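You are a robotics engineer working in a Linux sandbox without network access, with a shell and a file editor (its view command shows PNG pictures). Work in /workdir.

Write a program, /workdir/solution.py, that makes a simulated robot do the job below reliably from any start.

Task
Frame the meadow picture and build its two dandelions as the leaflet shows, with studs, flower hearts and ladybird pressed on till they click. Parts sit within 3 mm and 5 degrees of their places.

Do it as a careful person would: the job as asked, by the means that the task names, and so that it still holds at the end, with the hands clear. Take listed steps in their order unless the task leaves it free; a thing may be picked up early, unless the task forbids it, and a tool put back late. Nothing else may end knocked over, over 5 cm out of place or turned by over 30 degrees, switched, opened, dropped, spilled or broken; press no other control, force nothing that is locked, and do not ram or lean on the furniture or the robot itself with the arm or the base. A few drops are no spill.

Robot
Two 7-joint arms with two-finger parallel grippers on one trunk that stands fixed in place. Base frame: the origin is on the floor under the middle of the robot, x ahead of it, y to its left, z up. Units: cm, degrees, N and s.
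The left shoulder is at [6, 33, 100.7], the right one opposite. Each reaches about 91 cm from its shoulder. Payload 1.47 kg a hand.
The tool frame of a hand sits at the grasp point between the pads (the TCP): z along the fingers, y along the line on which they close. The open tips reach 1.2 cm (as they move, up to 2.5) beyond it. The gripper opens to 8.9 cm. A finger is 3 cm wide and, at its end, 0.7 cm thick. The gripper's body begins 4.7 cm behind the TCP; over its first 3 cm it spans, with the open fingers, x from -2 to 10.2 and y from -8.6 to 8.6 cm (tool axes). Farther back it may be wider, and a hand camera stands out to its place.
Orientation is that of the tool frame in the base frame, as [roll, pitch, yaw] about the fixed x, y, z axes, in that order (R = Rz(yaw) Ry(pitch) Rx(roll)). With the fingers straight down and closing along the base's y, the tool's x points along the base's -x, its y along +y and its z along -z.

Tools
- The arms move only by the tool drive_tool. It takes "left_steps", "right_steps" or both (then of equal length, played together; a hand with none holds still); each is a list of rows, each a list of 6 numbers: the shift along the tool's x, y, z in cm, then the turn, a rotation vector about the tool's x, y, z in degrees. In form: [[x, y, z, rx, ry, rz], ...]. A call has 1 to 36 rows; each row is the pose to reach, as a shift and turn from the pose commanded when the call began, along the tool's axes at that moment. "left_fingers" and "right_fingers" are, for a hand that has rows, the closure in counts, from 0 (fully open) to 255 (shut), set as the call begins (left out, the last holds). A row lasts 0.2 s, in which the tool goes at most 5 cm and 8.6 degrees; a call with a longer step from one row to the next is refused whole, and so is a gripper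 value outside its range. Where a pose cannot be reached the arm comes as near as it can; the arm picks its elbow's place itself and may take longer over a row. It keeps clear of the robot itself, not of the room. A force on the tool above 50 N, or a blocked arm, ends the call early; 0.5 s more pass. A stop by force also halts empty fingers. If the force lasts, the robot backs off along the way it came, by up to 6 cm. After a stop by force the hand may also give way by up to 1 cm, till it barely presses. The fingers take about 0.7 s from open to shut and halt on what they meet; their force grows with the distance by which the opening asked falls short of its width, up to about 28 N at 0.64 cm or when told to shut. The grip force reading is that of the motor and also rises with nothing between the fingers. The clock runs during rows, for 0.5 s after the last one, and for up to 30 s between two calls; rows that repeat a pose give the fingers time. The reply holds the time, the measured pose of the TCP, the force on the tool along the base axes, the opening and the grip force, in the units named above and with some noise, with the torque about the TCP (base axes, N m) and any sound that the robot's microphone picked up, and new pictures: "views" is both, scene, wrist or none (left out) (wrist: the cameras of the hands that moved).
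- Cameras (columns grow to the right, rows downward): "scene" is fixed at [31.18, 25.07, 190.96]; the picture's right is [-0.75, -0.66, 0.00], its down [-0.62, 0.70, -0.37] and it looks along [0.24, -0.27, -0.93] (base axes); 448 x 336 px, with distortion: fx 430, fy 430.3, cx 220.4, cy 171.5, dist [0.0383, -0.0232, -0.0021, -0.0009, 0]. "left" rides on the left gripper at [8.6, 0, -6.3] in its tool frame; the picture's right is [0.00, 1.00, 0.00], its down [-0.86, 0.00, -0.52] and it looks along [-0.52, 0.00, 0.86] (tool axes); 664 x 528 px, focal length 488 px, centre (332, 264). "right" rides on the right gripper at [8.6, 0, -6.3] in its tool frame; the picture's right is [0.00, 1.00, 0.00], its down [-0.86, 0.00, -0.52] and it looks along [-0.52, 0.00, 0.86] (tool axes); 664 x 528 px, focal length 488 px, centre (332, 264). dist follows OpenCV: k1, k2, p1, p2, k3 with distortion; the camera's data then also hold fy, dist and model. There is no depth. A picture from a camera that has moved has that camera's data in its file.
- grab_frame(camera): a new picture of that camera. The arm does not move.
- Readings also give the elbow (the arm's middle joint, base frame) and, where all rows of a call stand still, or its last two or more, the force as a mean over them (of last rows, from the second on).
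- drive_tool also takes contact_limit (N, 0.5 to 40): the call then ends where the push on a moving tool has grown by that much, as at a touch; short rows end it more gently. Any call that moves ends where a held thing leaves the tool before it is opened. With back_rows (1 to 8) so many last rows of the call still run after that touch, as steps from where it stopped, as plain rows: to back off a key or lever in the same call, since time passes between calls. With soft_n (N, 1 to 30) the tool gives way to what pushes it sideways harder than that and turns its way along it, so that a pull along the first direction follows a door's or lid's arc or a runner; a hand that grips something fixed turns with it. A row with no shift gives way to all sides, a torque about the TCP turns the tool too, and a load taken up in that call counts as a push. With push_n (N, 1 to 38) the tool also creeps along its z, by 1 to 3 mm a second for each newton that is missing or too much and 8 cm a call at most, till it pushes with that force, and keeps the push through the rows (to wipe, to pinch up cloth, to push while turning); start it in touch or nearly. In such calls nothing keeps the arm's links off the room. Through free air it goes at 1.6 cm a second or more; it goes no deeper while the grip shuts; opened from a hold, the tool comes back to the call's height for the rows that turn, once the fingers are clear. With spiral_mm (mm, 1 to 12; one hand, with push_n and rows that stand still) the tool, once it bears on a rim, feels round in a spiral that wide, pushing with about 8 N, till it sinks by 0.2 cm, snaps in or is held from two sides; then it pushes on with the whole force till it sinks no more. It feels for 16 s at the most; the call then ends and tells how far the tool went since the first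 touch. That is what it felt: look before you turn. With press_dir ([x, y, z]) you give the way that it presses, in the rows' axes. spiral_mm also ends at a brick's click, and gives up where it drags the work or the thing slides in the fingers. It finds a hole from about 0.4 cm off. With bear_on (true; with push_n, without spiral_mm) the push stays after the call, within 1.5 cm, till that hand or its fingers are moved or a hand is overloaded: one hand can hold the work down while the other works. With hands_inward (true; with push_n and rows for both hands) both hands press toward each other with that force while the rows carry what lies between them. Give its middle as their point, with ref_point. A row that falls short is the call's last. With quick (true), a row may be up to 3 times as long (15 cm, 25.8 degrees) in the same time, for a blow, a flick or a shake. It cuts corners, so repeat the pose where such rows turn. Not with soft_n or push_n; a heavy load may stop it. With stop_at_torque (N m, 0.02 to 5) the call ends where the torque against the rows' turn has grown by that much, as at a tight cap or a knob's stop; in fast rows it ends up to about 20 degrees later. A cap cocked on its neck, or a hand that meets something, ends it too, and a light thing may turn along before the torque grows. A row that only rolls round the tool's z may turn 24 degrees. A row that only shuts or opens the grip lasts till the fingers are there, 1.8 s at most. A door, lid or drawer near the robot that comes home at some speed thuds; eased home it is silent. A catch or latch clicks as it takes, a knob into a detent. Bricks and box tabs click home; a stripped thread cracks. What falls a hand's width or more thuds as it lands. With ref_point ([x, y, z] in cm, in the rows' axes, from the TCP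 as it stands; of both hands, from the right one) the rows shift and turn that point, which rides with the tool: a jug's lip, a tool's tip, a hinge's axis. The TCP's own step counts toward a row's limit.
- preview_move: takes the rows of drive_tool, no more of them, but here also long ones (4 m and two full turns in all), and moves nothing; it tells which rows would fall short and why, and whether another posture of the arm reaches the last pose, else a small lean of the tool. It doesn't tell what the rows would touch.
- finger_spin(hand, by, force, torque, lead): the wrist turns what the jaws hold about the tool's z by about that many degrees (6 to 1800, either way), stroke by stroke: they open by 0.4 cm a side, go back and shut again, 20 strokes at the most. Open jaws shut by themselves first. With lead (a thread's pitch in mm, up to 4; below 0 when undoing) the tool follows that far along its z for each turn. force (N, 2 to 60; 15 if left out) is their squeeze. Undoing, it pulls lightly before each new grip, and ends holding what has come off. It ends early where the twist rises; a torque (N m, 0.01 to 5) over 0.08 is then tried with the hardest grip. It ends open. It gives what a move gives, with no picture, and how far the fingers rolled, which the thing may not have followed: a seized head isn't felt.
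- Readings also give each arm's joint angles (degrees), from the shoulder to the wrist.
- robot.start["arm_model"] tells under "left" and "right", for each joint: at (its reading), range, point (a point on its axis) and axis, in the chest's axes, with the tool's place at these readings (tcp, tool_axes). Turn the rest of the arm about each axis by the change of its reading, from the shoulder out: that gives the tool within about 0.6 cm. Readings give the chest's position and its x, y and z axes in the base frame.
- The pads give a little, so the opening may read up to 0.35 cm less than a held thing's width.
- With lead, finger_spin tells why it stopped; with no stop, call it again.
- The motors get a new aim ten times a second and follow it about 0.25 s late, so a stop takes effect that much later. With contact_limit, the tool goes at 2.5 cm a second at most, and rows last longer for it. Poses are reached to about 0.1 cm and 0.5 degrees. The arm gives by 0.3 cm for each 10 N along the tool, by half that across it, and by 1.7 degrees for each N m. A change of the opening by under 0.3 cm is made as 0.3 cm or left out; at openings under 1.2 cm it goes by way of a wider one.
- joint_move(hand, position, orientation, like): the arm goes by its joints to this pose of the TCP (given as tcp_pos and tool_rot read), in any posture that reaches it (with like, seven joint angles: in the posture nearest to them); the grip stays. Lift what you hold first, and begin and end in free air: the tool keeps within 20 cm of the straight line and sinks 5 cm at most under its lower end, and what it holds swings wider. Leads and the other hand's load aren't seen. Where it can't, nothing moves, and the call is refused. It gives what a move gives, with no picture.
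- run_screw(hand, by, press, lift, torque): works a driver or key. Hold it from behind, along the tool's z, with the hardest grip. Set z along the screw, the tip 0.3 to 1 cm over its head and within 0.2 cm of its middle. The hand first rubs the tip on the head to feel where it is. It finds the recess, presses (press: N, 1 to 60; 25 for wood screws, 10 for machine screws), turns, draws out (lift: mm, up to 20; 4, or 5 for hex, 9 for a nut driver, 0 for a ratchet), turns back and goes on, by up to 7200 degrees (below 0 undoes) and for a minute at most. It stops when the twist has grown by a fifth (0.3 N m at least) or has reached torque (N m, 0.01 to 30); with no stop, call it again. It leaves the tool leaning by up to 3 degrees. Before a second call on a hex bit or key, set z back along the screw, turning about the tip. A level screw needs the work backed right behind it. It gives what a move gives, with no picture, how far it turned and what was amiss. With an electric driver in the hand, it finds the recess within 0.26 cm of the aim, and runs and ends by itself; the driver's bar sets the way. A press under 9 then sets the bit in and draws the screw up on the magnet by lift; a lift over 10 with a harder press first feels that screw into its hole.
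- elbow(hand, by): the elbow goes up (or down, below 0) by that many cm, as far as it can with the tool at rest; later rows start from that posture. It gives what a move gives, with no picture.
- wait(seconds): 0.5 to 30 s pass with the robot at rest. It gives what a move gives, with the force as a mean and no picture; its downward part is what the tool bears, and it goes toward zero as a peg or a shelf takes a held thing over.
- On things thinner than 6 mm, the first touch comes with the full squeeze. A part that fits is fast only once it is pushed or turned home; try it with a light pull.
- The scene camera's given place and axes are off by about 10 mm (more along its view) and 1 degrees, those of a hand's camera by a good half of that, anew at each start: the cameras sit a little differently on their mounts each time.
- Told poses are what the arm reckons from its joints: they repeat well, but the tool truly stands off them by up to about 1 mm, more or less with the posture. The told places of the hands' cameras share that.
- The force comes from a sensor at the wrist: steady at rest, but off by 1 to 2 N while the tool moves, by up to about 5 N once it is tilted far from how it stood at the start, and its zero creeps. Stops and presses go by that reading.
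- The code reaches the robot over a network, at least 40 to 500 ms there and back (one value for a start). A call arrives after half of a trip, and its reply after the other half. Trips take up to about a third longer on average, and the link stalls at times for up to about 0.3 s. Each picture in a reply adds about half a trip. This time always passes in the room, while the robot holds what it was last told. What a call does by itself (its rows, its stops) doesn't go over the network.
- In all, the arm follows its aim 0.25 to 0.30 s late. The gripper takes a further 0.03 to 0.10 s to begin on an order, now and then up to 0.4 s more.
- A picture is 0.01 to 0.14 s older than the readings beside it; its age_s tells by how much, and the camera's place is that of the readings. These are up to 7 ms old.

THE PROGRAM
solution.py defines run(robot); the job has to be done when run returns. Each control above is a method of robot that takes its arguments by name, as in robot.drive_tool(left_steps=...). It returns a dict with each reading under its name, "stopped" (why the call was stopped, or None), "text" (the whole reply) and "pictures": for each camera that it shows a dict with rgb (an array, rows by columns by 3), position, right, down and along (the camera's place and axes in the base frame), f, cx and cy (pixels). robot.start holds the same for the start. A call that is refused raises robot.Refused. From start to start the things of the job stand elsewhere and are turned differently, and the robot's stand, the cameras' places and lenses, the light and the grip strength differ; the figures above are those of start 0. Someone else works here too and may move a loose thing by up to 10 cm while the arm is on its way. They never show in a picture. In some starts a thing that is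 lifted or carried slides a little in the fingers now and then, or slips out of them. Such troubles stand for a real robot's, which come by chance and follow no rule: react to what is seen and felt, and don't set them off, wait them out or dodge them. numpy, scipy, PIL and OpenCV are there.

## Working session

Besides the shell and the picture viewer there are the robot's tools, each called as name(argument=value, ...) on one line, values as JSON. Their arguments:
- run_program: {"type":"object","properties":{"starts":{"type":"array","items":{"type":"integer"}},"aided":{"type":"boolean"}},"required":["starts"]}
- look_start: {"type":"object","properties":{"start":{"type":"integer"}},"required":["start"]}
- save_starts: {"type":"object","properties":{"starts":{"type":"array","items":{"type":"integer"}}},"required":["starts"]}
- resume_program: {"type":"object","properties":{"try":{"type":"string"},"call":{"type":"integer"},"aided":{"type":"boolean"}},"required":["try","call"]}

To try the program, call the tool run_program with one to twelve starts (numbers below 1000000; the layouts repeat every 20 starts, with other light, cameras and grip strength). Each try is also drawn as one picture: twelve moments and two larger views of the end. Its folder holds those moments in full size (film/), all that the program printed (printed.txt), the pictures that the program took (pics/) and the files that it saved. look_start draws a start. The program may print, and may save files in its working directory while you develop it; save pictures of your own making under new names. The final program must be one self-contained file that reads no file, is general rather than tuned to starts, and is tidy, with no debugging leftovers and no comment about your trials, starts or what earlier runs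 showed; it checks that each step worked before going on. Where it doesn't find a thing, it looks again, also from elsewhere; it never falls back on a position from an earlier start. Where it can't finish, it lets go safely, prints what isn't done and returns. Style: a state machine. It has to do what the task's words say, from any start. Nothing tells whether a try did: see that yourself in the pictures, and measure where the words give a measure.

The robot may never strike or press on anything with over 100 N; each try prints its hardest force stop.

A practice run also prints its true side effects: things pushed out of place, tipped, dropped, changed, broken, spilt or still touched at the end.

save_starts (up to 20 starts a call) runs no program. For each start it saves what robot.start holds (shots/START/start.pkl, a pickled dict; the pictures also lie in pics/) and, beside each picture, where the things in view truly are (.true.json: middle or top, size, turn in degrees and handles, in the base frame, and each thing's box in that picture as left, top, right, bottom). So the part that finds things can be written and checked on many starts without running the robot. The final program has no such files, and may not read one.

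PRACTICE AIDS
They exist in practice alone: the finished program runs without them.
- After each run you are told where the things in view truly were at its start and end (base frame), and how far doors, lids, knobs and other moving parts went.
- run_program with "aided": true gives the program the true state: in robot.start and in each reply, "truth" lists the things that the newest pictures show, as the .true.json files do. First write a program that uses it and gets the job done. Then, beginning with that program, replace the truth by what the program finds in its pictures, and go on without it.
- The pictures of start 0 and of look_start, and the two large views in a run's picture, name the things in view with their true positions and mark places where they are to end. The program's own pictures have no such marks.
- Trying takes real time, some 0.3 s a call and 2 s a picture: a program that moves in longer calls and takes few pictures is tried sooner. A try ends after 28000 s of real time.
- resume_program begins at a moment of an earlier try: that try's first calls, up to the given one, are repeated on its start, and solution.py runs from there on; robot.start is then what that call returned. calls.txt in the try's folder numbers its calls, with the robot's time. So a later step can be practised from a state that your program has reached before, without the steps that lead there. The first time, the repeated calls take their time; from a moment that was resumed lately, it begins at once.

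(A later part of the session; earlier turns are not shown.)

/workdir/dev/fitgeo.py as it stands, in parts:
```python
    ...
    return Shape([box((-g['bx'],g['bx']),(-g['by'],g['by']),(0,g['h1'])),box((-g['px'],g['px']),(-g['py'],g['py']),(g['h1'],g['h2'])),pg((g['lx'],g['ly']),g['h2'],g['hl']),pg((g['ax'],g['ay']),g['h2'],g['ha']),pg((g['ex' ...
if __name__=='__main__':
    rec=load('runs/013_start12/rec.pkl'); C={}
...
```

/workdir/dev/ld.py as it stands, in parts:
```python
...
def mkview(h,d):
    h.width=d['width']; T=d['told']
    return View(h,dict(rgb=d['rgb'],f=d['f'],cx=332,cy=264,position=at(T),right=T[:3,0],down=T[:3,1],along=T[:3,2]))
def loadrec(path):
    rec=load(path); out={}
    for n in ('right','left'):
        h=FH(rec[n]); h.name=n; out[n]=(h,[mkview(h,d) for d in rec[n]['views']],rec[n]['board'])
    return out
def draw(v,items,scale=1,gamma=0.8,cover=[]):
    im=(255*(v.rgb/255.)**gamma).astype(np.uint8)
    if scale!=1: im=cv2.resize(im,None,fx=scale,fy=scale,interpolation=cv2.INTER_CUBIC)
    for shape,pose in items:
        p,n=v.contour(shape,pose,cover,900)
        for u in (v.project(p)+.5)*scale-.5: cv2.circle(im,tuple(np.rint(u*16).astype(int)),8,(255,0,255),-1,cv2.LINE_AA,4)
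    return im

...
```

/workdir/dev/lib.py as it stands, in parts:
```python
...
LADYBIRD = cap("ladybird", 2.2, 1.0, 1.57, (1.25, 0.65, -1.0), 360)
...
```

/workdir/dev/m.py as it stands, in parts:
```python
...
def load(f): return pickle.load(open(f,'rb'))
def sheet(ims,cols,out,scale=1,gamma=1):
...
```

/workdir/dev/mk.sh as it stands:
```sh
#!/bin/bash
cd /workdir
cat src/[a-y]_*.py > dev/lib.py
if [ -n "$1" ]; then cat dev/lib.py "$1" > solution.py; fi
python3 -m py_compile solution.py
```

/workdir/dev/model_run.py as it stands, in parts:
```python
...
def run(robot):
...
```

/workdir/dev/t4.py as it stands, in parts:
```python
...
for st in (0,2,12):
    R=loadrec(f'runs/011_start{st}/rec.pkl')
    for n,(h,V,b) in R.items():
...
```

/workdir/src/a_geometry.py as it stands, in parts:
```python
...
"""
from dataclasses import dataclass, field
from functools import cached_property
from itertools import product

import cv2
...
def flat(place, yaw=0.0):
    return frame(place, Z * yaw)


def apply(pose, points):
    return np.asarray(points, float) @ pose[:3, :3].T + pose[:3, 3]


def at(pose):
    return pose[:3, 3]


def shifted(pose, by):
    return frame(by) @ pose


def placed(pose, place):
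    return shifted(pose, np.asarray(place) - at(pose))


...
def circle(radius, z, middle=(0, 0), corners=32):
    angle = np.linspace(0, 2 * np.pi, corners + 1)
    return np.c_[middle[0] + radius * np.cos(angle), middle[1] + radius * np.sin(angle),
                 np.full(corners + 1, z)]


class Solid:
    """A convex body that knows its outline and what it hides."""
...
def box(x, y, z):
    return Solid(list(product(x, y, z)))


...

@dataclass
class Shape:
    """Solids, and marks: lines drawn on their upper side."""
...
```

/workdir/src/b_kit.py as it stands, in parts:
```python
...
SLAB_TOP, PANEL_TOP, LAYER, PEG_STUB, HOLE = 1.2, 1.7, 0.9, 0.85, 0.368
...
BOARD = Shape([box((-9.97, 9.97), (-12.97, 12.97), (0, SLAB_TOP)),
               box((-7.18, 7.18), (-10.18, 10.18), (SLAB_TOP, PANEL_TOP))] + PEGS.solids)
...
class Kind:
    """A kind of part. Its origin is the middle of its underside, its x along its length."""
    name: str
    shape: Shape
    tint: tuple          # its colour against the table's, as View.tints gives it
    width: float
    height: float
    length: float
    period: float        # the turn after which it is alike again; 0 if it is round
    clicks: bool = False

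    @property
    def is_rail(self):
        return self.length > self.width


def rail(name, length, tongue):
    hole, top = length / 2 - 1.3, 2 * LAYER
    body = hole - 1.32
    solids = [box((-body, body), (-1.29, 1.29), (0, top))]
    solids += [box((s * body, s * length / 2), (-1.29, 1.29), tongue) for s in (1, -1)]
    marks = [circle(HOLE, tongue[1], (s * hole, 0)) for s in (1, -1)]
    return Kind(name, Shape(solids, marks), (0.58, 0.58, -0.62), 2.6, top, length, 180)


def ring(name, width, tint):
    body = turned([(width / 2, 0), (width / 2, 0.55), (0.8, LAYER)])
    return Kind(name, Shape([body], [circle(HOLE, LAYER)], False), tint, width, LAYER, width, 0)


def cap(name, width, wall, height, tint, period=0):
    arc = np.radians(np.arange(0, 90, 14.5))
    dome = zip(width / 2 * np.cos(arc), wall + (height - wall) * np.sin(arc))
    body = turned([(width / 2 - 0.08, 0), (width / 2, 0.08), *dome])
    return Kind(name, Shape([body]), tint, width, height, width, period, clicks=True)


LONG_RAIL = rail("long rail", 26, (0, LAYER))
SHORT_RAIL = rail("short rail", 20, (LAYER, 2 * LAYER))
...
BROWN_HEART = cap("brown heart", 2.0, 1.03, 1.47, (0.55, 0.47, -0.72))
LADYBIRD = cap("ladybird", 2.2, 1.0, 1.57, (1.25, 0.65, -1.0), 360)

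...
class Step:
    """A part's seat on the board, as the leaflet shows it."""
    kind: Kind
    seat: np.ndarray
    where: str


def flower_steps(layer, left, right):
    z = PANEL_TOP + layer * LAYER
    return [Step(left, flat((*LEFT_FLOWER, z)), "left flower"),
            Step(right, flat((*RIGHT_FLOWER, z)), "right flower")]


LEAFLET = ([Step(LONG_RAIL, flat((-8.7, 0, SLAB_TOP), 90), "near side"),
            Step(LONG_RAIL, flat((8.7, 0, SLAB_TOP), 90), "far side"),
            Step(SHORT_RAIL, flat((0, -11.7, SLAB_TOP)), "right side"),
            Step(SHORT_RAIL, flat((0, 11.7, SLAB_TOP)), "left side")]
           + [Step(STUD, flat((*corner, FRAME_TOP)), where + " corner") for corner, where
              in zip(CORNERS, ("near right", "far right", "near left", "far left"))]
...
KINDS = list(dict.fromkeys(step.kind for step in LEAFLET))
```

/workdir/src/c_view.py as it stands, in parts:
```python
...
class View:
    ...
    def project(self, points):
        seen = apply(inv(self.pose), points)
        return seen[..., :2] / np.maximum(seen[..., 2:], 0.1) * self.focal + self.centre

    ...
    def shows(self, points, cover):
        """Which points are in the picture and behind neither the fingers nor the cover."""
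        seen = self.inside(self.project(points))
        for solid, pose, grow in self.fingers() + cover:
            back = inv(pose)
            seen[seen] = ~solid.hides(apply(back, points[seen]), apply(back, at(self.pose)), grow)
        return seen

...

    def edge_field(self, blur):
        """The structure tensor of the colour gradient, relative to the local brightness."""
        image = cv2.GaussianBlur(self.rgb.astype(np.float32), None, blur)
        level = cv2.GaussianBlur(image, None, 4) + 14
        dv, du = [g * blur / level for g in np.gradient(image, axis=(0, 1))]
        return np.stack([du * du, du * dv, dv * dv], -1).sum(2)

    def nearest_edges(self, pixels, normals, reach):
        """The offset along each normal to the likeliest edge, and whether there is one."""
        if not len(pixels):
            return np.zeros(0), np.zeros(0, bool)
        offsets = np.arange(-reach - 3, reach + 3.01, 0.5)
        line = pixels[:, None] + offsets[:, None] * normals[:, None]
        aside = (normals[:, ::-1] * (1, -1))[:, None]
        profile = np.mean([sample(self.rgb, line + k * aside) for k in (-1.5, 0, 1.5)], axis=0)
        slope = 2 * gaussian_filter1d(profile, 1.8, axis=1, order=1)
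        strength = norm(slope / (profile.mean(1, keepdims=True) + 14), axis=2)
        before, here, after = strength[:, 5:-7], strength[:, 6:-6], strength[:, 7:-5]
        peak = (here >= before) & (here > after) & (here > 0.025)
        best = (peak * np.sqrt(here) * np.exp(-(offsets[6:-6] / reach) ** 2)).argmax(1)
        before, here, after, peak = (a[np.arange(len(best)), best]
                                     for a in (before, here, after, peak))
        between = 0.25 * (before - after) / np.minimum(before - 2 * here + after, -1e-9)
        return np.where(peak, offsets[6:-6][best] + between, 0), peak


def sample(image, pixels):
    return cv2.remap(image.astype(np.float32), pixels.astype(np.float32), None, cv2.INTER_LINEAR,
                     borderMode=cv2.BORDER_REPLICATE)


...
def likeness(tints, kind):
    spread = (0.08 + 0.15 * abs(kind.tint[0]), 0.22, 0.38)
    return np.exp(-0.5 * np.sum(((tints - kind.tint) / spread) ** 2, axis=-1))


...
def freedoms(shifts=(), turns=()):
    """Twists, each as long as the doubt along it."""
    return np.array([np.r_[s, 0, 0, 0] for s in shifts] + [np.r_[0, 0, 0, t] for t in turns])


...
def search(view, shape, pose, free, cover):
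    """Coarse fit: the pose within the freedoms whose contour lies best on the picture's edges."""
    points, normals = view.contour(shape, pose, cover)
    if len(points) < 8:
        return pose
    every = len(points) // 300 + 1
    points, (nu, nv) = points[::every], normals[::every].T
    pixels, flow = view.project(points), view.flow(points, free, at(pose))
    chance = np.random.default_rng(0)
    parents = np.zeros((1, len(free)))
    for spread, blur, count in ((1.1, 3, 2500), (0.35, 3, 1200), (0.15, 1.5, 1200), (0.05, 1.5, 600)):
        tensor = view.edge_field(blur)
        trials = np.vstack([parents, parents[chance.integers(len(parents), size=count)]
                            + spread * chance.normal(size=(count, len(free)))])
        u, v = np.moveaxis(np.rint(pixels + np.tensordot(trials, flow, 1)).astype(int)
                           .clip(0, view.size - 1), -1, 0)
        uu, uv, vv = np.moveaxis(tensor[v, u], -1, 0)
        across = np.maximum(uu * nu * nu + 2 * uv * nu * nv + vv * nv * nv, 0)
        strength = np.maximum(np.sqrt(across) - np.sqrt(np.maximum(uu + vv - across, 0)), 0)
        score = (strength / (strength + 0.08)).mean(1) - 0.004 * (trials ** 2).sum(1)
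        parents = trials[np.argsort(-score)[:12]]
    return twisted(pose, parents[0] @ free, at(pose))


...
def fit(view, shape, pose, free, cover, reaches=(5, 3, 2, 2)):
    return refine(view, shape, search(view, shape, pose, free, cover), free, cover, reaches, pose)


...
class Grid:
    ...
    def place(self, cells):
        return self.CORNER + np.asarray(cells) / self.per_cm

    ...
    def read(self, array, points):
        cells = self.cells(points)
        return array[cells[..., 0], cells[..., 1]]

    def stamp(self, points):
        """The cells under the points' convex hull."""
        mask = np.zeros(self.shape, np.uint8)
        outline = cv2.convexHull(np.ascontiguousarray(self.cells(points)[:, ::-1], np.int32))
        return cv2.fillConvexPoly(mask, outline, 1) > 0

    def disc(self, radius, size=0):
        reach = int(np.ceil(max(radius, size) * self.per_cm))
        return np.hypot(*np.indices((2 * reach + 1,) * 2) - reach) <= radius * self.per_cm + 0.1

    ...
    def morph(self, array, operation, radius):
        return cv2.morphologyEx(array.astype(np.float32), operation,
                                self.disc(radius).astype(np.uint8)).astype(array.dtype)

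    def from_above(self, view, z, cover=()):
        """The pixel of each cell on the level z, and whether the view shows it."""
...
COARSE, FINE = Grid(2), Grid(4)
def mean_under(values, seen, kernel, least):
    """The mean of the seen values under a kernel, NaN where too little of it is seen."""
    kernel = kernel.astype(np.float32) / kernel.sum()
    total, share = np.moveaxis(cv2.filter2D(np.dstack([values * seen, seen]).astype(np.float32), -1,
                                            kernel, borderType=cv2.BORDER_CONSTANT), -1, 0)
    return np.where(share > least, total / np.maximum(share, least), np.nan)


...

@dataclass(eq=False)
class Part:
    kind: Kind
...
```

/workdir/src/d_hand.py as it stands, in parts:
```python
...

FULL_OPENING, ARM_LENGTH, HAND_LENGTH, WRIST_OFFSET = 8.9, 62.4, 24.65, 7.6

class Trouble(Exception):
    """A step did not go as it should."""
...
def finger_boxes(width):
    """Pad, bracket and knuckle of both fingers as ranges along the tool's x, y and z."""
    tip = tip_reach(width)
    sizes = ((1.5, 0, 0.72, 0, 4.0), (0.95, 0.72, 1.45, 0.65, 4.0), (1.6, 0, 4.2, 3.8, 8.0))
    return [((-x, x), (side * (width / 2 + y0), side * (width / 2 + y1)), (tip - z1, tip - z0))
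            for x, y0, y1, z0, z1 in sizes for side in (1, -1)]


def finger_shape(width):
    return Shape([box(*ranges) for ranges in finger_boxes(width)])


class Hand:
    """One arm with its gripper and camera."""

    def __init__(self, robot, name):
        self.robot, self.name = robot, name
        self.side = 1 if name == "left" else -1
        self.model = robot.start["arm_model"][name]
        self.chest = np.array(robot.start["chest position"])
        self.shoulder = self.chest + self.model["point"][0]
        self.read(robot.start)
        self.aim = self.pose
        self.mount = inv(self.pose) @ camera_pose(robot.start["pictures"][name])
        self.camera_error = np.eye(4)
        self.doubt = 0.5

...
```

View /workdir/v/s1.png

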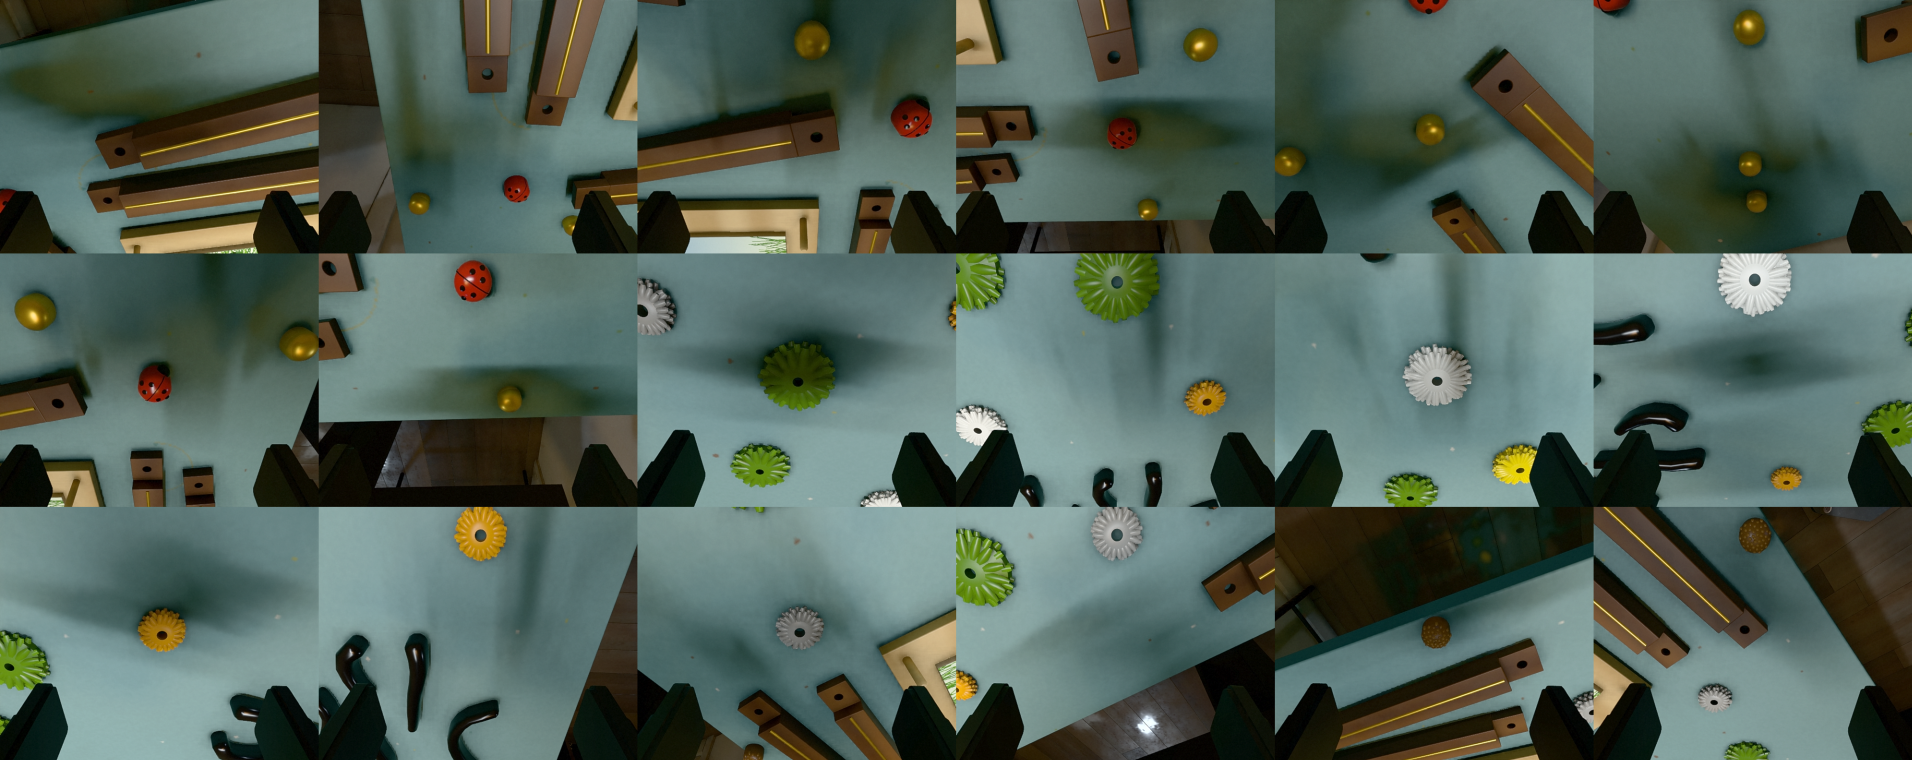

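```bash
cd /workdir && cp -r src src_old1 && python3 - <<'E'
import re
s=open('src/a_geometry.py').read()
i=s.index('@dataclass\nclass Shape')
s=s[:i]+'''def lattice(ranges, step):
    axes = [np.linspace(a, b, int(np.ceil(abs(b - a) / step)) + 1) for a, b in ranges]
    return np.array(list(product(*axes)))


@dataclass
class Shape:
    """Solids with a clean outline, marks drawn on top, and ragged solids that only hide."""
    solids: list = field(default_factory=list)
    marks: list = field(default_factory=list)
    ragged: list = field(default_factory=list)

    def __add__(self, other):
        return Shape(self.solids + other.solids, self.marks + other.marks,
                     self.ragged + other.ragged)

    def moved(self, pose):
        return Shape([Solid(apply(pose, s.points)) for s in self.solids],
                     [apply(pose, mark) for mark in self.marks],
                     [Solid(apply(pose, s.points)) for s in self.ragged])

    @cached_property
    def points(self):
        return np.vstack([solid.points for solid in self.solids + self.ragged])

    def edges(self, eye):
        found = [solid.edges(eye) for solid in self.solids]
        found += [np.stack([m[:-1], m[1:]], 1) for m in self.marks if eye[2] > m[0, 2]]
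        return np.vstack(found) if found else np.zeros((0, 2, 3))

    def cover(self, pose, grow=-0.01):
        return [(solid, pose, grow) for solid in self.solids + self.ragged]

'''
s=s.replace('from dataclasses import dataclass, field\nfrom functools import cached_property\n','from dataclasses import dataclass, field\nfrom enum import Enum, auto\nfrom functools import cache, cached_property\n')
s=s.replace('from itertools import product','from itertools import islice, product')
open('src/a_geometry.py','w').write(s)

s=open('src/b_kit.py').read()
s=s.replace('''    shape: Shape
    tint:''','''    shape: Shape
    skin: np.ndarray     # points on its upper side
    tint:''')
s=s.replace('''        return self.length > self.width
''','''        return self.length > self.width

    def alike(self, pose):
        """The poses that the part can't be told from."""
        return [pose @ flat((0, 0, 0), turn) for turn in np.arange(0, 360, self.period or 15)]
''')
s=s.replace('''    return Kind(name, Shape(solids, marks), (0.58, 0.58, -0.62), 2.6, top, length, 180)''',
'''    skin = lattice([(-hole + 1.5, hole - 1.5), (-0.7, 0.7), (top, top)], 1.4)
    return Kind(name, Shape(solids, marks), skin, (0.58, 0.58, -0.62), 2.6, top, length, 180)''')
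s=s.replace('''    return Kind(name, Shape([body], [circle(HOLE, LAYER)], False), tint, width, LAYER, width, 0)''',
'''    skin = np.vstack([circle(share * width, 0.75, corners=20) for share in (0.26, 0.36)])
    return Kind(name, Shape([], [circle(HOLE, LAYER)], [body]), skin, tint, width, LAYER, width, 0)''')
s=s.replace('''    return Kind(name, Shape([body]), tint,''','''    skin = np.vstack([circle(share * width, wall, corners=20) for share in (0.15, 0.32)])
    return Kind(name, Shape([body]), skin, tint,''')
s=s.replace('''    where: str
''','''    where: str

    def __str__(self):
        return f"{self.kind.name} ({self.where})"

    @cached_property
    def shape(self):
        return self.kind.shape.moved(self.seat)
''')
open('src/b_kit.py','w').write(s)

s=open('src/c_view.py').read()
i=s.index('@dataclass(eq=False)\nclass Part')
s=s[:i].rstrip()+'\n'
open('src/c_view.py','w').write(s)
E
cat > src/e_scene.py <<'E'


# ---------------------------------------------------------------- the scene

@dataclass(eq=False)
class Part:
    kind: Kind
    pose: np.ndarray
    score: float = 1.0
    view: View = None    # the picture in which it was last measured

    def cover(self, grow=0.03):
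        return self.kind.shape.cover(self.pose, grow)

    def footprint(self):
        return FINE.stamp(apply(self.pose, self.kind.shape.points))

    def distance(self, place):
        """How far a place lies outside the part, seen from above."""
        x, y, _ = apply(inv(self.pose), np.r_[place[:2], at(self.pose)[2]])
        straight = (self.kind.length - self.kind.width) / 2
        return np.hypot(max(abs(x) - straight, 0), y) - self.kind.width / 2

    def overlaps(self, other):
        return min(self.distance(at(other.pose)) - other.kind.width / 2,
                   other.distance(at(self.pose)) - self.kind.width / 2) < -0.6

    def pixels(self, view, cover):
        """The pixels of those points on the part that the view shows."""
        points = apply(self.pose, self.kind.skin)
        return view.project(points[view.shows(points, cover)])

    def measure(self, view, tints, doubt, cover):
        """The part as it is fitted to the picture, or None if colour or edges don't agree."""
        turns = [Z * 4 * doubt] if self.kind.is_rail else []
        pose, support = fit(view, self.kind.shape, self.pose,
                            freedoms([X * doubt, Y * doubt], turns), cover)
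        part = Part(self.kind, pose, self.score, view)
        pixels = part.pixels(view, cover)
        if support < 0.62 or len(pixels) < 4:
            return None
        colours = sample(tints, pixels[None])[0]
        part.tint, part.support = np.median(colours, axis=0), support
        return part if likeness(colours, self.kind).mean() > 0.2 else None


def spot_round_parts(view, tints, z, cover):
    """Patches of each round kind's colour and size."""
    pixels, seen = FINE.from_above(view, z + 0.75, cover)
    tints = sample(tints, pixels)
    for kind in (k for k in KINDS if not k.is_rail):
        like, radius = likeness(tints, kind), kind.width / 2
        around = FINE.disc(radius + 1.1) & ~FINE.disc(radius + 0.45, radius + 1.1)
        score = np.nan_to_num(mean_under(like, seen, FINE.disc(0.85 * radius), 0.95)
                              - mean_under(like, seen, around, 0.75))
        peaks = (score > 0.3) & (score == FINE.morph(score, cv2.MORPH_DILATE, 1.2))
        for cell in np.argwhere(peaks):
            yield Part(kind, flat(np.r_[FINE.place(cell), z]), score[tuple(cell)])


def spot_rails(view, tints, z, cover):
    """Strips of the rails' colour that end where a rail would."""
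    pixels, seen = COARSE.from_above(view, z + 1.6, cover)
    like = np.where(seen, likeness(sample(tints, pixels), LONG_RAIL) > 0.15, np.nan)
    middles = COARSE.xy[COARSE.morph(like == 1, cv2.MORPH_OPEN, 0.5)]
    middles = middles[::len(middles) // 2500 + 1]
    turns = [flat((0, 0, 0), yaw) for yaw in range(0, 180, 3)]

    def mean_at(x, y):
        probes = np.array([apply(turn, lattice([x, y, (0, 0)], 2))[:, :2] for turn in turns])
        return COARSE.read(like, middles[:, None, None] + probes).mean(2)

    for kind in (LONG_RAIL, SHORT_RAIL):
        half = kind.length / 2
        ends = [mean_at((x, x), (-0.5, 0.5)) for x in (half + 2, -half - 2)]
        sides = [mean_at((-5, 5), (y, y)) for y in (2.6, -2.6)]
        score = np.nan_to_num(mean_at((0.8 - half, half - 0.8), (-0.7, 0.7)) - np.maximum(*ends)
                              - np.nan_to_num(np.fmin(*sides)))
        while score.size and score.max() > 0.75:
            best = np.argwhere(score >= score.max() - 0.02)
            near = best[norm(middles[best[:, 0]] - middles[best[0, 0]], axis=1) < 3]
            middle = middles[near[:, 0]].mean(0)
            yield Part(kind, shifted(turns[near[len(near) // 2, 1]], np.r_[middle, z]), score.max())
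            score[norm(middles - middle, axis=1) < 2.5] = 0


class Scene:
    """What is known of the table: the board, the parts and the room around them."""

    def __init__(self, board):
        self.board = self.home = board
        self.loose, self.mounted = [], []
        self.ground = np.zeros(FINE.shape, bool)

    @property
    def table(self):
        return at(self.board)[2]

    @property
    def assembly(self):
        return sum((step.shape for step in self.mounted), BOARD)

    def footprint(self, *boards):
        return FINE.stamp(np.vstack([apply(board, BOARD.points) for board in boards]))

    def cover(self, grow=0.1):
        return self.assembly.cover(self.board, grow)

    def table_colour(self, view):
        pixels, seen = FINE.from_above(view, self.table, self.cover())
        near = FINE.morph(self.footprint(self.board), cv2.MORPH_DILATE, 3)
        return np.median(sample(view.smooth, pixels)[seen & near], axis=0)

    def bare_table(self, view, bare):
        """The cells that the view shows bare and that hang together with the known table."""
        pixels, seen = FINE.from_above(view, self.table, self.cover())
        near = norm(FINE.xy - at(view.pose)[:2], axis=2) < 1.5 * (at(view.pose)[2] - self.table)
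        cells = FINE.morph(seen & near & (sample(bare, pixels) > 0.5), cv2.MORPH_OPEN, 0.5)
        labels = cv2.connectedComponents(cells.astype(np.uint8))[1]
        known = self.ground | FINE.morph(self.footprint(self.board), cv2.MORPH_DILATE, 1.5)
        return cells & np.isin(labels, labels[cells & known])

    def observe(self, view):
        """Brings the map of the table and of the loose parts up to date with a picture."""
        tints, bare = view.tints(view.hand.table_colour)
        cells = self.bare_table(view, bare)
        self.ground |= cells | self.footprint(self.board)
        cover, found = self.cover(), []
        known = [p for p in self.loose if p.kind.is_rail and len(p.pixels(view, cover)) > 6]
        rounds = sorted(spot_round_parts(view, tints, self.table, cover), key=lambda p: -p.score)
        for guess in [*spot_rails(view, tints, self.table, cover), *known, *rounds]:
            around = FINE.morph(guess.footprint(), cv2.MORPH_DILATE, 1.8) & ~guess.footprint()
            if cells[around].mean() > 0.15 and not any(guess.overlaps(p) for p in found):
                part = guess.measure(view, tints, 0.5 if guess.kind.is_rail else 0.25, cover)
                found += [part] if part and not any(part.overlaps(p) for p in found) else []
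        for old in self.loose:
            if cells[old.footprint()].mean() < 0.4 and not any(old.overlaps(p) for p in found):
                found.append(old)
        self.loose = found
        for part in found:
            self.ground |= part.footprint()

    def locate_board(self, view, cover=(), doubt=0.3):
        free = freedoms([X * doubt, Y * doubt], [Z * 3 * doubt])
        board, support = fit(view, self.assembly, self.board, free, list(cover))
        if support < 0.5:
            raise Trouble("the board is not where it was")
        self.board = board

    def missing(self):
        """The kinds of which fewer parts are known than are still needed."""
        needed = [step.kind for step in LEAFLET if step not in self.mounted]
        return [k for k in KINDS if needed.count(k) > sum(p.kind is k for p in self.loose)]

    def terrain(self):
        """The most that may stand on each cell not seen bare: clutter, leaflet and walls."""
        ground = FINE.morph(self.ground, cv2.MORPH_CLOSE, 1.3)
        table = FINE.morph(ground, cv2.MORPH_CLOSE, 4)
        x, y = FINE.xy[table].T
        front = np.where(table.any(0), table.argmax(0), table.any(1).argmax())
        reached = np.arange(FINE.shape[0])[:, None] >= front
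        behind = np.maximum.accumulate(reached & ~table, axis=0)
        leaning = np.minimum(np.cumsum(behind, axis=0) / FINE.per_cm * np.tan(np.radians(62)), 26)
        heights = np.where(reached & ~ground, 2.0, 0.0)
        walls = ((FINE.xy[..., 0] > x.max()) | (FINE.xy[..., 1] > max(y.max(), 46))
                 | (FINE.xy[..., 1] < min(y.min(), -46)))
        tall = FINE.morph(np.where(walls, 100, leaning), cv2.MORPH_DILATE, 1.5)
        return self.table + np.maximum(heights, tall).astype(np.float32)


class Relief:
    """The heights of all things over the table's plane, widened by three margins."""

    def __init__(self, scene, without=None):
        heights = scene.terrain()
        things = scene.cover() + [c for p in scene.loose if p is not without for c in p.cover()]
        for solid, pose, _ in things:
            points = apply(pose, solid.points)
            heights = np.maximum(heights, FINE.stamp(points) * points[:, 2].max())
        self.levels = np.dstack([FINE.morph(heights, cv2.MORPH_DILATE, m) for m in (0.25, 0.6, 1.2)])

    def room(self, pose, points):
        """By how many of the margins the points stay clear of everything."""
        points = apply(pose, points)
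        return int((points[:, 2:] > FINE.read(self.levels, points)).all(0).sum())
E
python3 - <<'E'
s=open('/workdir/src/d_hand.py').read()
s=s.replace('''def finger_shape(width):
    return Shape([box(*ranges) for ranges in finger_boxes(width)])
''','''@cache
def finger_shape(width):
    return Shape([box(*ranges) for ranges in finger_boxes(width)])


@cache
def hand_points(width):
    """Points all over the fingers, the gripper's body, the wrist and the camera."""
    fingers = [lattice(ranges, step) for ranges, step
               in zip(finger_boxes(width), (0.55, 0.55, 0.8, 0.8, 1.5, 1.5))]
    bulk = [lattice(ranges, 2.5) for ranges in (((-3.8, 3.8), (-6.5, 6.5), (-17, -8)),
                                                ((-5, 5), (-5, 5), (-30, -17)),
                                                ((7, 11.3), (-1.5, 1.5), (-9.5, -5.3)))]
    return np.vstack(fingers + bulk)
''')
s=s.replace('8.9, 62.4, 24.65','8.9, 63.6, 24.65')
s=s.replace('''        self.camera_error = np.eye(4)
''','''        self.camera_error, self.table_colour = np.eye(4), None
''')
open('/workdir/src/d_hand.py','w').write(s)
E
dev/mk.sh; cat > dev/t8.py <<'E'
from ld import *
def truth(st):
    T={}
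    for f in glob.glob(f'shots/{st%20}/pics/*.true.json'):
        for t in json.load(open(f))['things']: T[tuple(t['centre'])]=t
    return list(T.values())
def mapim(S):
    t=S.terrain()-S.table; im=np.zeros(t.shape+(3,),np.uint8)
    im[...,0]=np.clip(t*9,0,255)+0; im[...,2]=(t>50)*255; im[...,1]=S.ground*130; im[(t>1)&(t<2.1)]=(200,200,0)
    for p in S.loose: im[p.footprint()]=255
    im[S.footprint(S.board)]=(150,150,255)
    return np.ascontiguousarray(im[::-1,::-1])
def report(S,st):
    T=truth(st); o=[]
    for p in S.loose:
        q=min(T,key=lambda q:norm(at(p.pose)[:2]-q['centre'][:2])); d=norm(at(p.pose)[:2]-q['centre'][:2])
        if d>.4 or not any(w in q['name'] for w in p.kind.name.split()[-2:][:1]+p.kind.name.split()[-1:]): o.append(f"{p.kind.name}:{p.score:.2f}/{p.support:.2f} !!{d:.1f} {at(p.pose)[:2].round(1)}")
    return f"n={len(S.loose)} missing {[k.name for k in S.missing()]} {o}"
if __name__=='__main__':
 ims=[]
 for st in (0,2,12):
  R=loadrec(f'runs/011_start{st}/rec.pkl'); S=None
  for n in R:
    h,V,b=R[n]; b=placed(b,np.r_[at(b)[:2],74.]); h.camera_error=inv(V[0].told)@shifted(V[0].pose,-Z*.1)
    S=S or Scene(b); h.table_colour=S.table_colour(V[0]); t0=time.time()
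    for k,v in enumerate(V): S.observe(v)
    print(st,n,round((time.time()-t0)/8,1),report(S,st))
  ims.append(mapim(S))
 sheet(ims,3,'v/s1.png',1)
E
python3 dev/t8.py
```

```text
0 right 4.8 n=20 missing ['yellow heart'] ['long rail:0.86/0.67 !!3.0 [ 78.5 -34.9]', 'brown heart:0.39/0.67 !!24.2 [ 97.  -47.2]', 'grey small ring:0.44/0.92 !!23.6 [80.8 -6.7]', 'grey small ring:0.39/0.67 !!26.0 [80.9 -3.7]', 'short rail:0.95/0.75 !!1.9 [46.3  3.4]', 'grey small ring:0.42/0.79 !!9.8 [38.5 13.3]', 'ladybird:0.31/0.94 !!11.3 [ 73.3 -16.6]']
0 left 4.3 n=23 missing [] ['short rail:0.77/0.82 !!3.0 [46.4  4.5]', 'short rail:1.00/0.76 !!0.8 [ 59.7 -35.2]', 'brown heart:0.32/0.66 !!17.6 [81.8  9. ]', 'brown heart:0.31/0.70 !!19.9 [ 82.2 -12.5]', 'brown heart:0.30/0.62 !!25.8 [82.3 -5.2]', 'long rail:0.86/0.67 !!3.0 [ 78.5 -34.9]', 'brown heart:0.39/0.67 !!24.2 [ 97.  -47.2]', 'grey small ring:0.44/0.92 !!23.6 [80.8 -6.7]', 'grey small ring:0.42/0.79 !!9.8 [38.5 13.3]', 'ladybird:0.31/0.94 !!11.3 [ 73.3 -16.6]']
2 right 4.5 n=22 missing ['short rail', 'calyx'] ['short rail:0.77/0.68 !!4.4 [ 80.6 -21.5]', 'long rail:0.79/0.89 !!2.6 [ 74.6 -27.9]', 'brown heart:0.37/0.71 !!15.5 [ 91.2 -17.8]', 'brown heart:0.33/0.67 !!33.7 [106.  -52.4]', 'grey small ring:0.38/0.68 !!14.4 [ 49.1 -34.8]', 'brown heart:0.33/0.75 !!13.5 [ 48.8 -27.6]', 'ladybird:0.31/0.92 !!4.0 [ 77.1 -39.9]', 'brown heart:0.78/1.00 !!0.4 [69.3 15.6]', 'grey small ring:0.73/1.00 !!0.5 [74.2 18.6]', 'orange small ring:0.49/1.00 !!0.4 [61.  17.8]', 'white wide ring:0.45/0.91 !!0.5 [80.  28.1]', 'white wide ring:0.38/0.64 !!7.3 [90.3 11.6]', 'brown heart:0.31/0.71 !!17.9 [ 91.8 -13.1]', 'brown heart:0.30/0.62 !!0.6 [56.2 -4.5]']
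2 left 3.7 n=23 missing ['short rail'] ['long rail:0.79/0.74 !!2.6 [ 78.8 -21.6]', 'brown heart:0.34/0.66 !!7.3 [ 55.2 -15.3]', 'brown heart:0.37/0.71 !!15.5 [ 91.2 -17.8]', 'brown heart:0.33/0.67 !!33.7 [106.  -52.4]', 'grey small ring:0.38/0.68 !!14.4 [ 49.1 -34.8]', 'brown heart:0.33/0.75 !!13.5 [ 48.8 -27.6]', 'ladybird:0.31/0.92 !!4.0 [ 77.1 -39.9]', 'brown heart:0.31/0.71 !!17.9 [ 91.8 -13.1]', 'brown heart:0.30/0.62 !!0.6 [56.2 -4.5]']
12 right 2.7 n=14 missing ['short rail', 'white wide ring', 'orange small ring', 'ladybird'] ['long rail:0.79/0.63 !!3.3 [ 71.7 -44. ]', 'short rail:0.82/0.72 !!2.9 [ 63.5 -31.6]', 'yellow wide ring:0.85/1.00 !!0.5 [72.  14.3]', 'calyx:0.72/1.00 !!0.5 [51.9 13.8]', 'yellow heart:0.52/0.73 !!0.5 [84.6 11.1]']
12 left 2.6 n=16 missing ['short rail', 'ladybird'] ['long rail:0.79/0.65 !!3.0 [ 57.7 -32.5]', 'long rail:0.79/0.85 !!3.3 [ 71.7 -43.7]']
```

View /workdir/v/s1.png

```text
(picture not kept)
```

```bash
cd /workdir && python3 - <<'E'
s=open('src/e_scene.py').read()
s=s.replace('''        score = np.nan_to_num(mean_at((0.8 - half, half - 0.8), (-0.7, 0.7)) - np.maximum(*ends)
                              - np.nan_to_num(np.fmin(*sides)))
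        while score.size and score.max() > 0.75:''','''        tips = [mean_at((x, 0.8 * x), (-0.7, 0.7)) for x in (half - 1, 1 - half)]
        body = mean_at((3 - half, half - 3), (-0.7, 0.7))
        score = np.nan_to_num((body + np.minimum(*tips)) / 2 - np.maximum(*ends)
                              - np.nan_to_num(np.fmin(*sides)))
        while score.size and score.max() > 0.7:''')
s=s.replace('''        if support < 0.62 or len(pixels) < 4:''','''        if support < (0.8 if self.kind.is_rail else 0.7) or len(pixels) < 4:''')
s=s.replace("(score > 0.3) &","(score > 0.35) &")
i=s.index("        cover, found = self.cover(), []"); j=s.index("    def locate_board")
s=s[:i]+'''        cover, found = self.cover(), []
        guesses = [p for p in self.loose if p.kind.is_rail and len(p.pixels(view, cover)) > 6]
        guesses += spot_rails(view, tints, self.table, cover)
        guesses += spot_round_parts(view, tints, self.table, cover)
        for guess in guesses:
            if guess in self.loose or cells[guess.footprint(1.9) & ~guess.footprint(0.4)].mean() > 0.4:
                found.append(guess.measure(view, tints, 0.5 if guess.kind.is_rail else 0.25, cover))
        found = sorted(filter(None, found), key=lambda p: -p.score)
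        found += [p for p in self.loose if cells[p.footprint()].mean() < 0.4]
        self.loose = []
        for part in found:
            if not any(part.overlaps(other) for other in self.loose):
                self.loose.append(part)

'''+s[j:]
s=s.replace('''    def footprint(self):
        return FINE.stamp(apply(self.pose, self.kind.shape.points))
''','''    def footprint(self, margin=0.0):
        return FINE.stamp(apply(self.pose, self.kind.shape.points), margin)
''')
s=s.replace('''        part = Part(self.kind, pose, self.score, view)''','''        part = Part(self.kind, pose, 1 + support if self.kind.is_rail else self.score, view)''')
s=s.replace('''    def footprint(self, *boards):
        return FINE.stamp(np.vstack([apply(board, BOARD.points) for board in boards]))
''','''    def footprint(self, margin=0.0, slide=(0, 0, 0)):
        """The cells under the board, and those that it passes over in a slide."""
        points = apply(self.board, BOARD.points)
        return FINE.stamp(np.vstack([points, points + slide]), margin)
''')
s=s.replace('''        near = FINE.morph(self.footprint(self.board), cv2.MORPH_DILATE, 3)
        return np.median(sample(view.smooth, pixels)[seen & near], axis=0)''','''        return np.median(sample(view.smooth, pixels)[seen & self.footprint(3)], axis=0)''')
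s=s.replace('''        known = self.ground | FINE.morph(self.footprint(self.board), cv2.MORPH_DILATE, 1.5)
        return cells & np.isin(labels, labels[cells & known])''','''        return cells & np.isin(labels, labels[cells & (self.ground | self.footprint(1.5))])''')
s=s.replace("self.ground |= cells | self.footprint(self.board)","self.ground |= cells | self.footprint(1)")
s=s.replace('''        ground = FINE.morph(self.ground, cv2.MORPH_CLOSE, 1.3)
''','''        ground = FINE.morph(self.ground, cv2.MORPH_CLOSE, 0.4)
        ground |= np.any([part.footprint(1.2) for part in self.loose], axis=0)
''')
open('src/e_scene.py','w').write(s)
s=open('src/c_view.py').read()
i=s.index("    def stamp"); j=s.index("    def disc")
s=s[:i]+'''    def stamp(self, points, margin=0.0):
        """The cells under the points' convex hull, or within the margin of it."""
        mask = np.zeros(self.shape, np.uint8)
        outline = cv2.convexHull(np.ascontiguousarray(self.cells(points)[:, ::-1], np.int32))
        cv2.polylines(mask, [outline], True, 1, max(1, round(2 * margin * self.per_cm)))
        return cv2.fillConvexPoly(mask, outline, 1) > 0

'''+s[j:]
open('src/c_view.py','w').write(s)
E
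dev/mk.sh; cat > dev/t10.py <<'E'
from t8 import *
R=loadrec('runs/013_start12/rec.pkl'); rec=load('runs/013_start12/rec.pkl'); h,V,b=R['right']; S=Scene(b); h.table_colour=S.table_colour(V[0])
for v in V+[mkview(h,d) for k in ('lady','stud') for d in rec['right']['close'][k]]:
    t,_=v.tints(h.table_colour); p=Part(LADYBIRD,flat((46,-34.3,74))); px=p.pixels(v,[])
    if len(px)>10: c=sample(t,px[None])[0]; print(np.percentile(c,[25,50,75],axis=0).round(2).T.tolist())
import cProfile; cProfile.run('S.observe(V[0])','/tmp/p'); import pstats; pstats.Stats('/tmp/p').sort_stats('cumtime').print_stats(14)
E
python3 dev/t10.py | cut -c1-150 | grep -v '^$'; python3 dev/t8.py
```

```text
[[1.72, 1.86, 1.93], [0.51, 0.61, 0.7], [-1.39, -1.3, -1.21]]
[[1.63, 1.83, 1.9], [0.48, 0.57, 0.68], [-1.35, -1.3, -1.09]]
[[1.76, 1.86, 1.94], [0.53, 0.62, 0.73], [-1.54, -1.33, -1.27]]
[[1.36, 1.8, 1.87], [0.47, 0.63, 0.92], [-1.46, -1.34, -1.18]]
[[1.65, 1.79, 1.89], [0.37, 0.48, 0.65], [-1.45, -1.33, -1.23]]
[[1.72, 1.94, 1.99], [0.46, 0.51, 0.68], [-1.3, -1.15, -1.09]]
[[1.36, 1.82, 1.9], [0.39, 0.58, 0.78], [-1.41, -1.32, -0.96]]
[[1.51, 1.81, 1.86], [0.41, 0.51, 0.81], [-1.59, -1.42, -1.23]]
[[1.09, 1.77, 1.85], [0.5, 0.59, 0.86], [-1.43, -1.35, -1.1]]
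Sun Dec 27 17:03:37 2026    /tmp/p
         131239 function calls (131237 primitive calls) in 2.159 seconds
   Ordered by: cumulative time
   List reduced from 296 to 14 due to restriction <14>
   ncalls  tottime  percall  cumtime  percall filename:lineno(function)
        1    0.000    0.000    2.159    2.159 {built-in method builtins.exec}
        1    0.000    0.000    2.159    2.159 <string>:1(<module>)
        1    0.005    0.005    2.159    2.159 /workdir/dev/lib.py:881(observe)
        5    0.000    0.000    1.394    0.279 /workdir/dev/lib.py:789(measure)
        5    0.001    0.000    1.381    0.276 /workdir/dev/lib.py:461(fit)
        5    0.182    0.036    1.240    0.248 /workdir/dev/lib.py:412(search)
       20    0.088    0.004    0.970    0.048 /workdir/dev/lib.py:356(edge_field)
     2448    0.568    0.000    0.568    0.000 {method 'reduce' of 'numpy.ufunc' objects}
       78    0.001    0.000    0.487    0.006 {method 'sum' of 'numpy.ndarray' objects}
       23    0.003    0.000    0.428    0.019 /workdir/dev/lib.py:803(spot_round_parts)
       18    0.026    0.001    0.293    0.016 /workdir/dev/lib.py:557(mean_under)
        4    0.002    0.000    0.248    0.062 /workdir/dev/lib.py:817(spot_rails)
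       18    0.247    0.014    0.247    0.014 {filter2D}
0 right 3.6 n=15 missing ['long rail', 'yellow heart', 'ladybird'] ['grey small ring:0.42/0.79 !!9.8 [38.5 13.3]']
0 left 3.1 n=16 missing ['long rail', 'ladybird'] ['grey small ring:0.42/0.79 !!9.8 [38.5 13.3]']Traceback (most recent call last):
  File "/workdir/dev/t8.py", line 28, in <module>
    ims.append(mapim(S))
               ~~~~~^^^
  File "/workdir/dev/t8.py", line 11, in mapim
    im[S.footprint(S.board)]=(150,150,255)
       ~~~~~~~~~~~^^^^^^^^^
  File "/workdir/dev/lib.py", line 864, in footprint
    return FINE.stamp(np.vstack([points, points + slide]), margin)
           ~~~~~~~~~~^^^^^^^^^^^^^^^^^^^^^^^^^^^^^^^^^^^^^^^^^^^^^
  File "/workdir/dev/lib.py", line 525, in stamp
    cv2.polylines(mask, [outline], True, 1, max(1, round(2 * margin * self.per_cm)))
                                                   ~~~~~^^^^^^^^^^^^^^^^^^^^^^^^^^
TypeError: type numpy.ndarray doesn't define __round__ method
```

```bash
cd /workdir && python3 - <<'E'
s=open('src/b_kit.py').read()
s=s.replace('(1.25, 0.65, -1.0)','(1.75, 0.58, -1.25)')
open('src/b_kit.py','w').write(s)
s=open('src/c_view.py').read()
i=s.index("    def edge_field"); j=s.index("    def nearest_edges")
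s=s[:i]+'''    @cached_property
    def edge_fields(self):
        """Structure tensors of the colour gradient against the local brightness, by blur."""
        fields = {}
        for blur in (3, 1.5):
            image = cv2.GaussianBlur(self.rgb.astype(np.float32), None, blur)
            level = cv2.GaussianBlur(image, None, 4) + 14
            dv, du = [g * blur / level for g in np.gradient(image, axis=(0, 1))]
            fields[blur] = np.stack([du * du, du * dv, dv * dv], -1).sum(2)
        return fields

'''+s[j:]
s=s.replace("        tensor = view.edge_field(blur)\n","").replace("np.moveaxis(tensor[v, u], -1, 0)","np.moveaxis(view.edge_fields[blur][v, u], -1, 0)")
open('src/c_view.py','w').write(s)
E
sed -i 's/S.footprint(S.board)/S.footprint()/' dev/t8.py; dev/mk.sh; python3 dev/t8.py; cat > dev/t10.py <<'E'
from t8 import *
R=loadrec('runs/011_start0/rec.pkl'); h,V,b=R['right']; b=placed(b,np.r_[at(b)[:2],74.]); h.camera_error=inv(V[0].told)@shifted(V[0].pose,-Z*.1); S=Scene(b); h.table_colour=S.table_colour(V[0]); ims=[]
for v in V[:6]:
    t,bare=v.tints(h.table_colour); G=list(spot_rails(v,t,74,S.cover())); o=[]
    for g in G:
        pose,sup=fit(v,g.kind.shape,g.pose,freedoms([X*.5,Y*.5],[Z*2]),S.cover()); o.append((g.kind.name,at(g.pose)[:2].round(1).tolist(),round(g.score,2),at(pose)[:2].round(1).tolist(),round(sup,2))); g.pose=pose
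    print(o); im=draw(v,[(g.kind.shape,g.pose) for g in G]); im[...,2][likeness(t,LONG_RAIL)>.15]=200; ims.append(im)
sheet(ims,3,'v/s1.png',1)
E
python3 dev/t10.py
```

```text
0 right 1.4 n=16 missing ['long rail', 'yellow heart'] ['ladybird:0.55/1.00 !!10.9 [ 72.9 -16.8]', 'grey small ring:0.42/0.79 !!9.8 [38.5 13.3]']
0 left 1.0 n=17 missing ['long rail'] ['ladybird:0.55/0.96 !!10.8 [ 73.  -17.1]', 'grey small ring:0.42/0.79 !!9.8 [38.5 13.3]']
2 right 1.1 n=13 missing ['long rail', 'calyx', 'yellow wide ring', 'white wide ring'] ['ladybird:0.62/0.91 !!4.4 [ 77.2 -40.3]', 'brown heart:0.78/1.00 !!0.4 [69.3 15.6]', 'grey small ring:0.73/1.00 !!0.5 [74.2 18.6]', 'orange small ring:0.49/1.00 !!0.4 [61.  17.8]']
2 left 1.0 n=16 missing ['long rail'] ['ladybird:0.62/0.91 !!4.4 [ 77.2 -40.3]']
12 right 1.3 n=14 missing ['white wide ring', 'orange small ring', 'yellow heart'] ['ladybird:0.59/0.94 !!8.0 [ 46.2 -34.2]', 'yellow wide ring:0.85/1.00 !!0.5 [72.  14.3]', 'calyx:0.72/1.00 !!0.5 [51.9 13.8]']
12 left 1.1 n=17 missing [] ['ladybird:0.60/0.88 !!8.2 [ 46.1 -34.1]', 'short rail:1.93/0.93 !!0.4 [ 68.7 -43.3]']
[('long rail', [52.5, -2.0], np.float64(0.98), [52.4, -1.8], 0.94), ('short rail', [52.0, -4.0], np.float64(0.84), [52.1, -4.7], 0.74)]
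[('long rail', [52.5, -1.5], np.float64(1.0), [52.3, -1.8], 0.91), ('short rail', [46.5, -0.8], np.float64(0.72), [46.3, -0.7], 0.75)]
[('long rail', [53.0, -1.5], np.float64(0.95), [52.4, -1.7], 0.96)]
[('short rail', [52.5, -1.5], np.float64(1.0), [52.4, -2.1], 0.82), ('short rail', [46.5, 3.0], np.float64(0.88), [46.3, 3.4], 0.75), ('short rail', [46.0, 5.8], np.float64(0.72), [46.3, 5.9], 0.7)]
[('long rail', [52.0, -2.0], np.float64(1.0), [52.3, -1.7], 0.82)]
[('short rail', [60.0, -36.1], np.float64(1.0), [59.9, -35.9], 0.94), ('short rail', [78.2, -31.8], np.float64(1.0), [78.1, -31.6], 0.94)]
```

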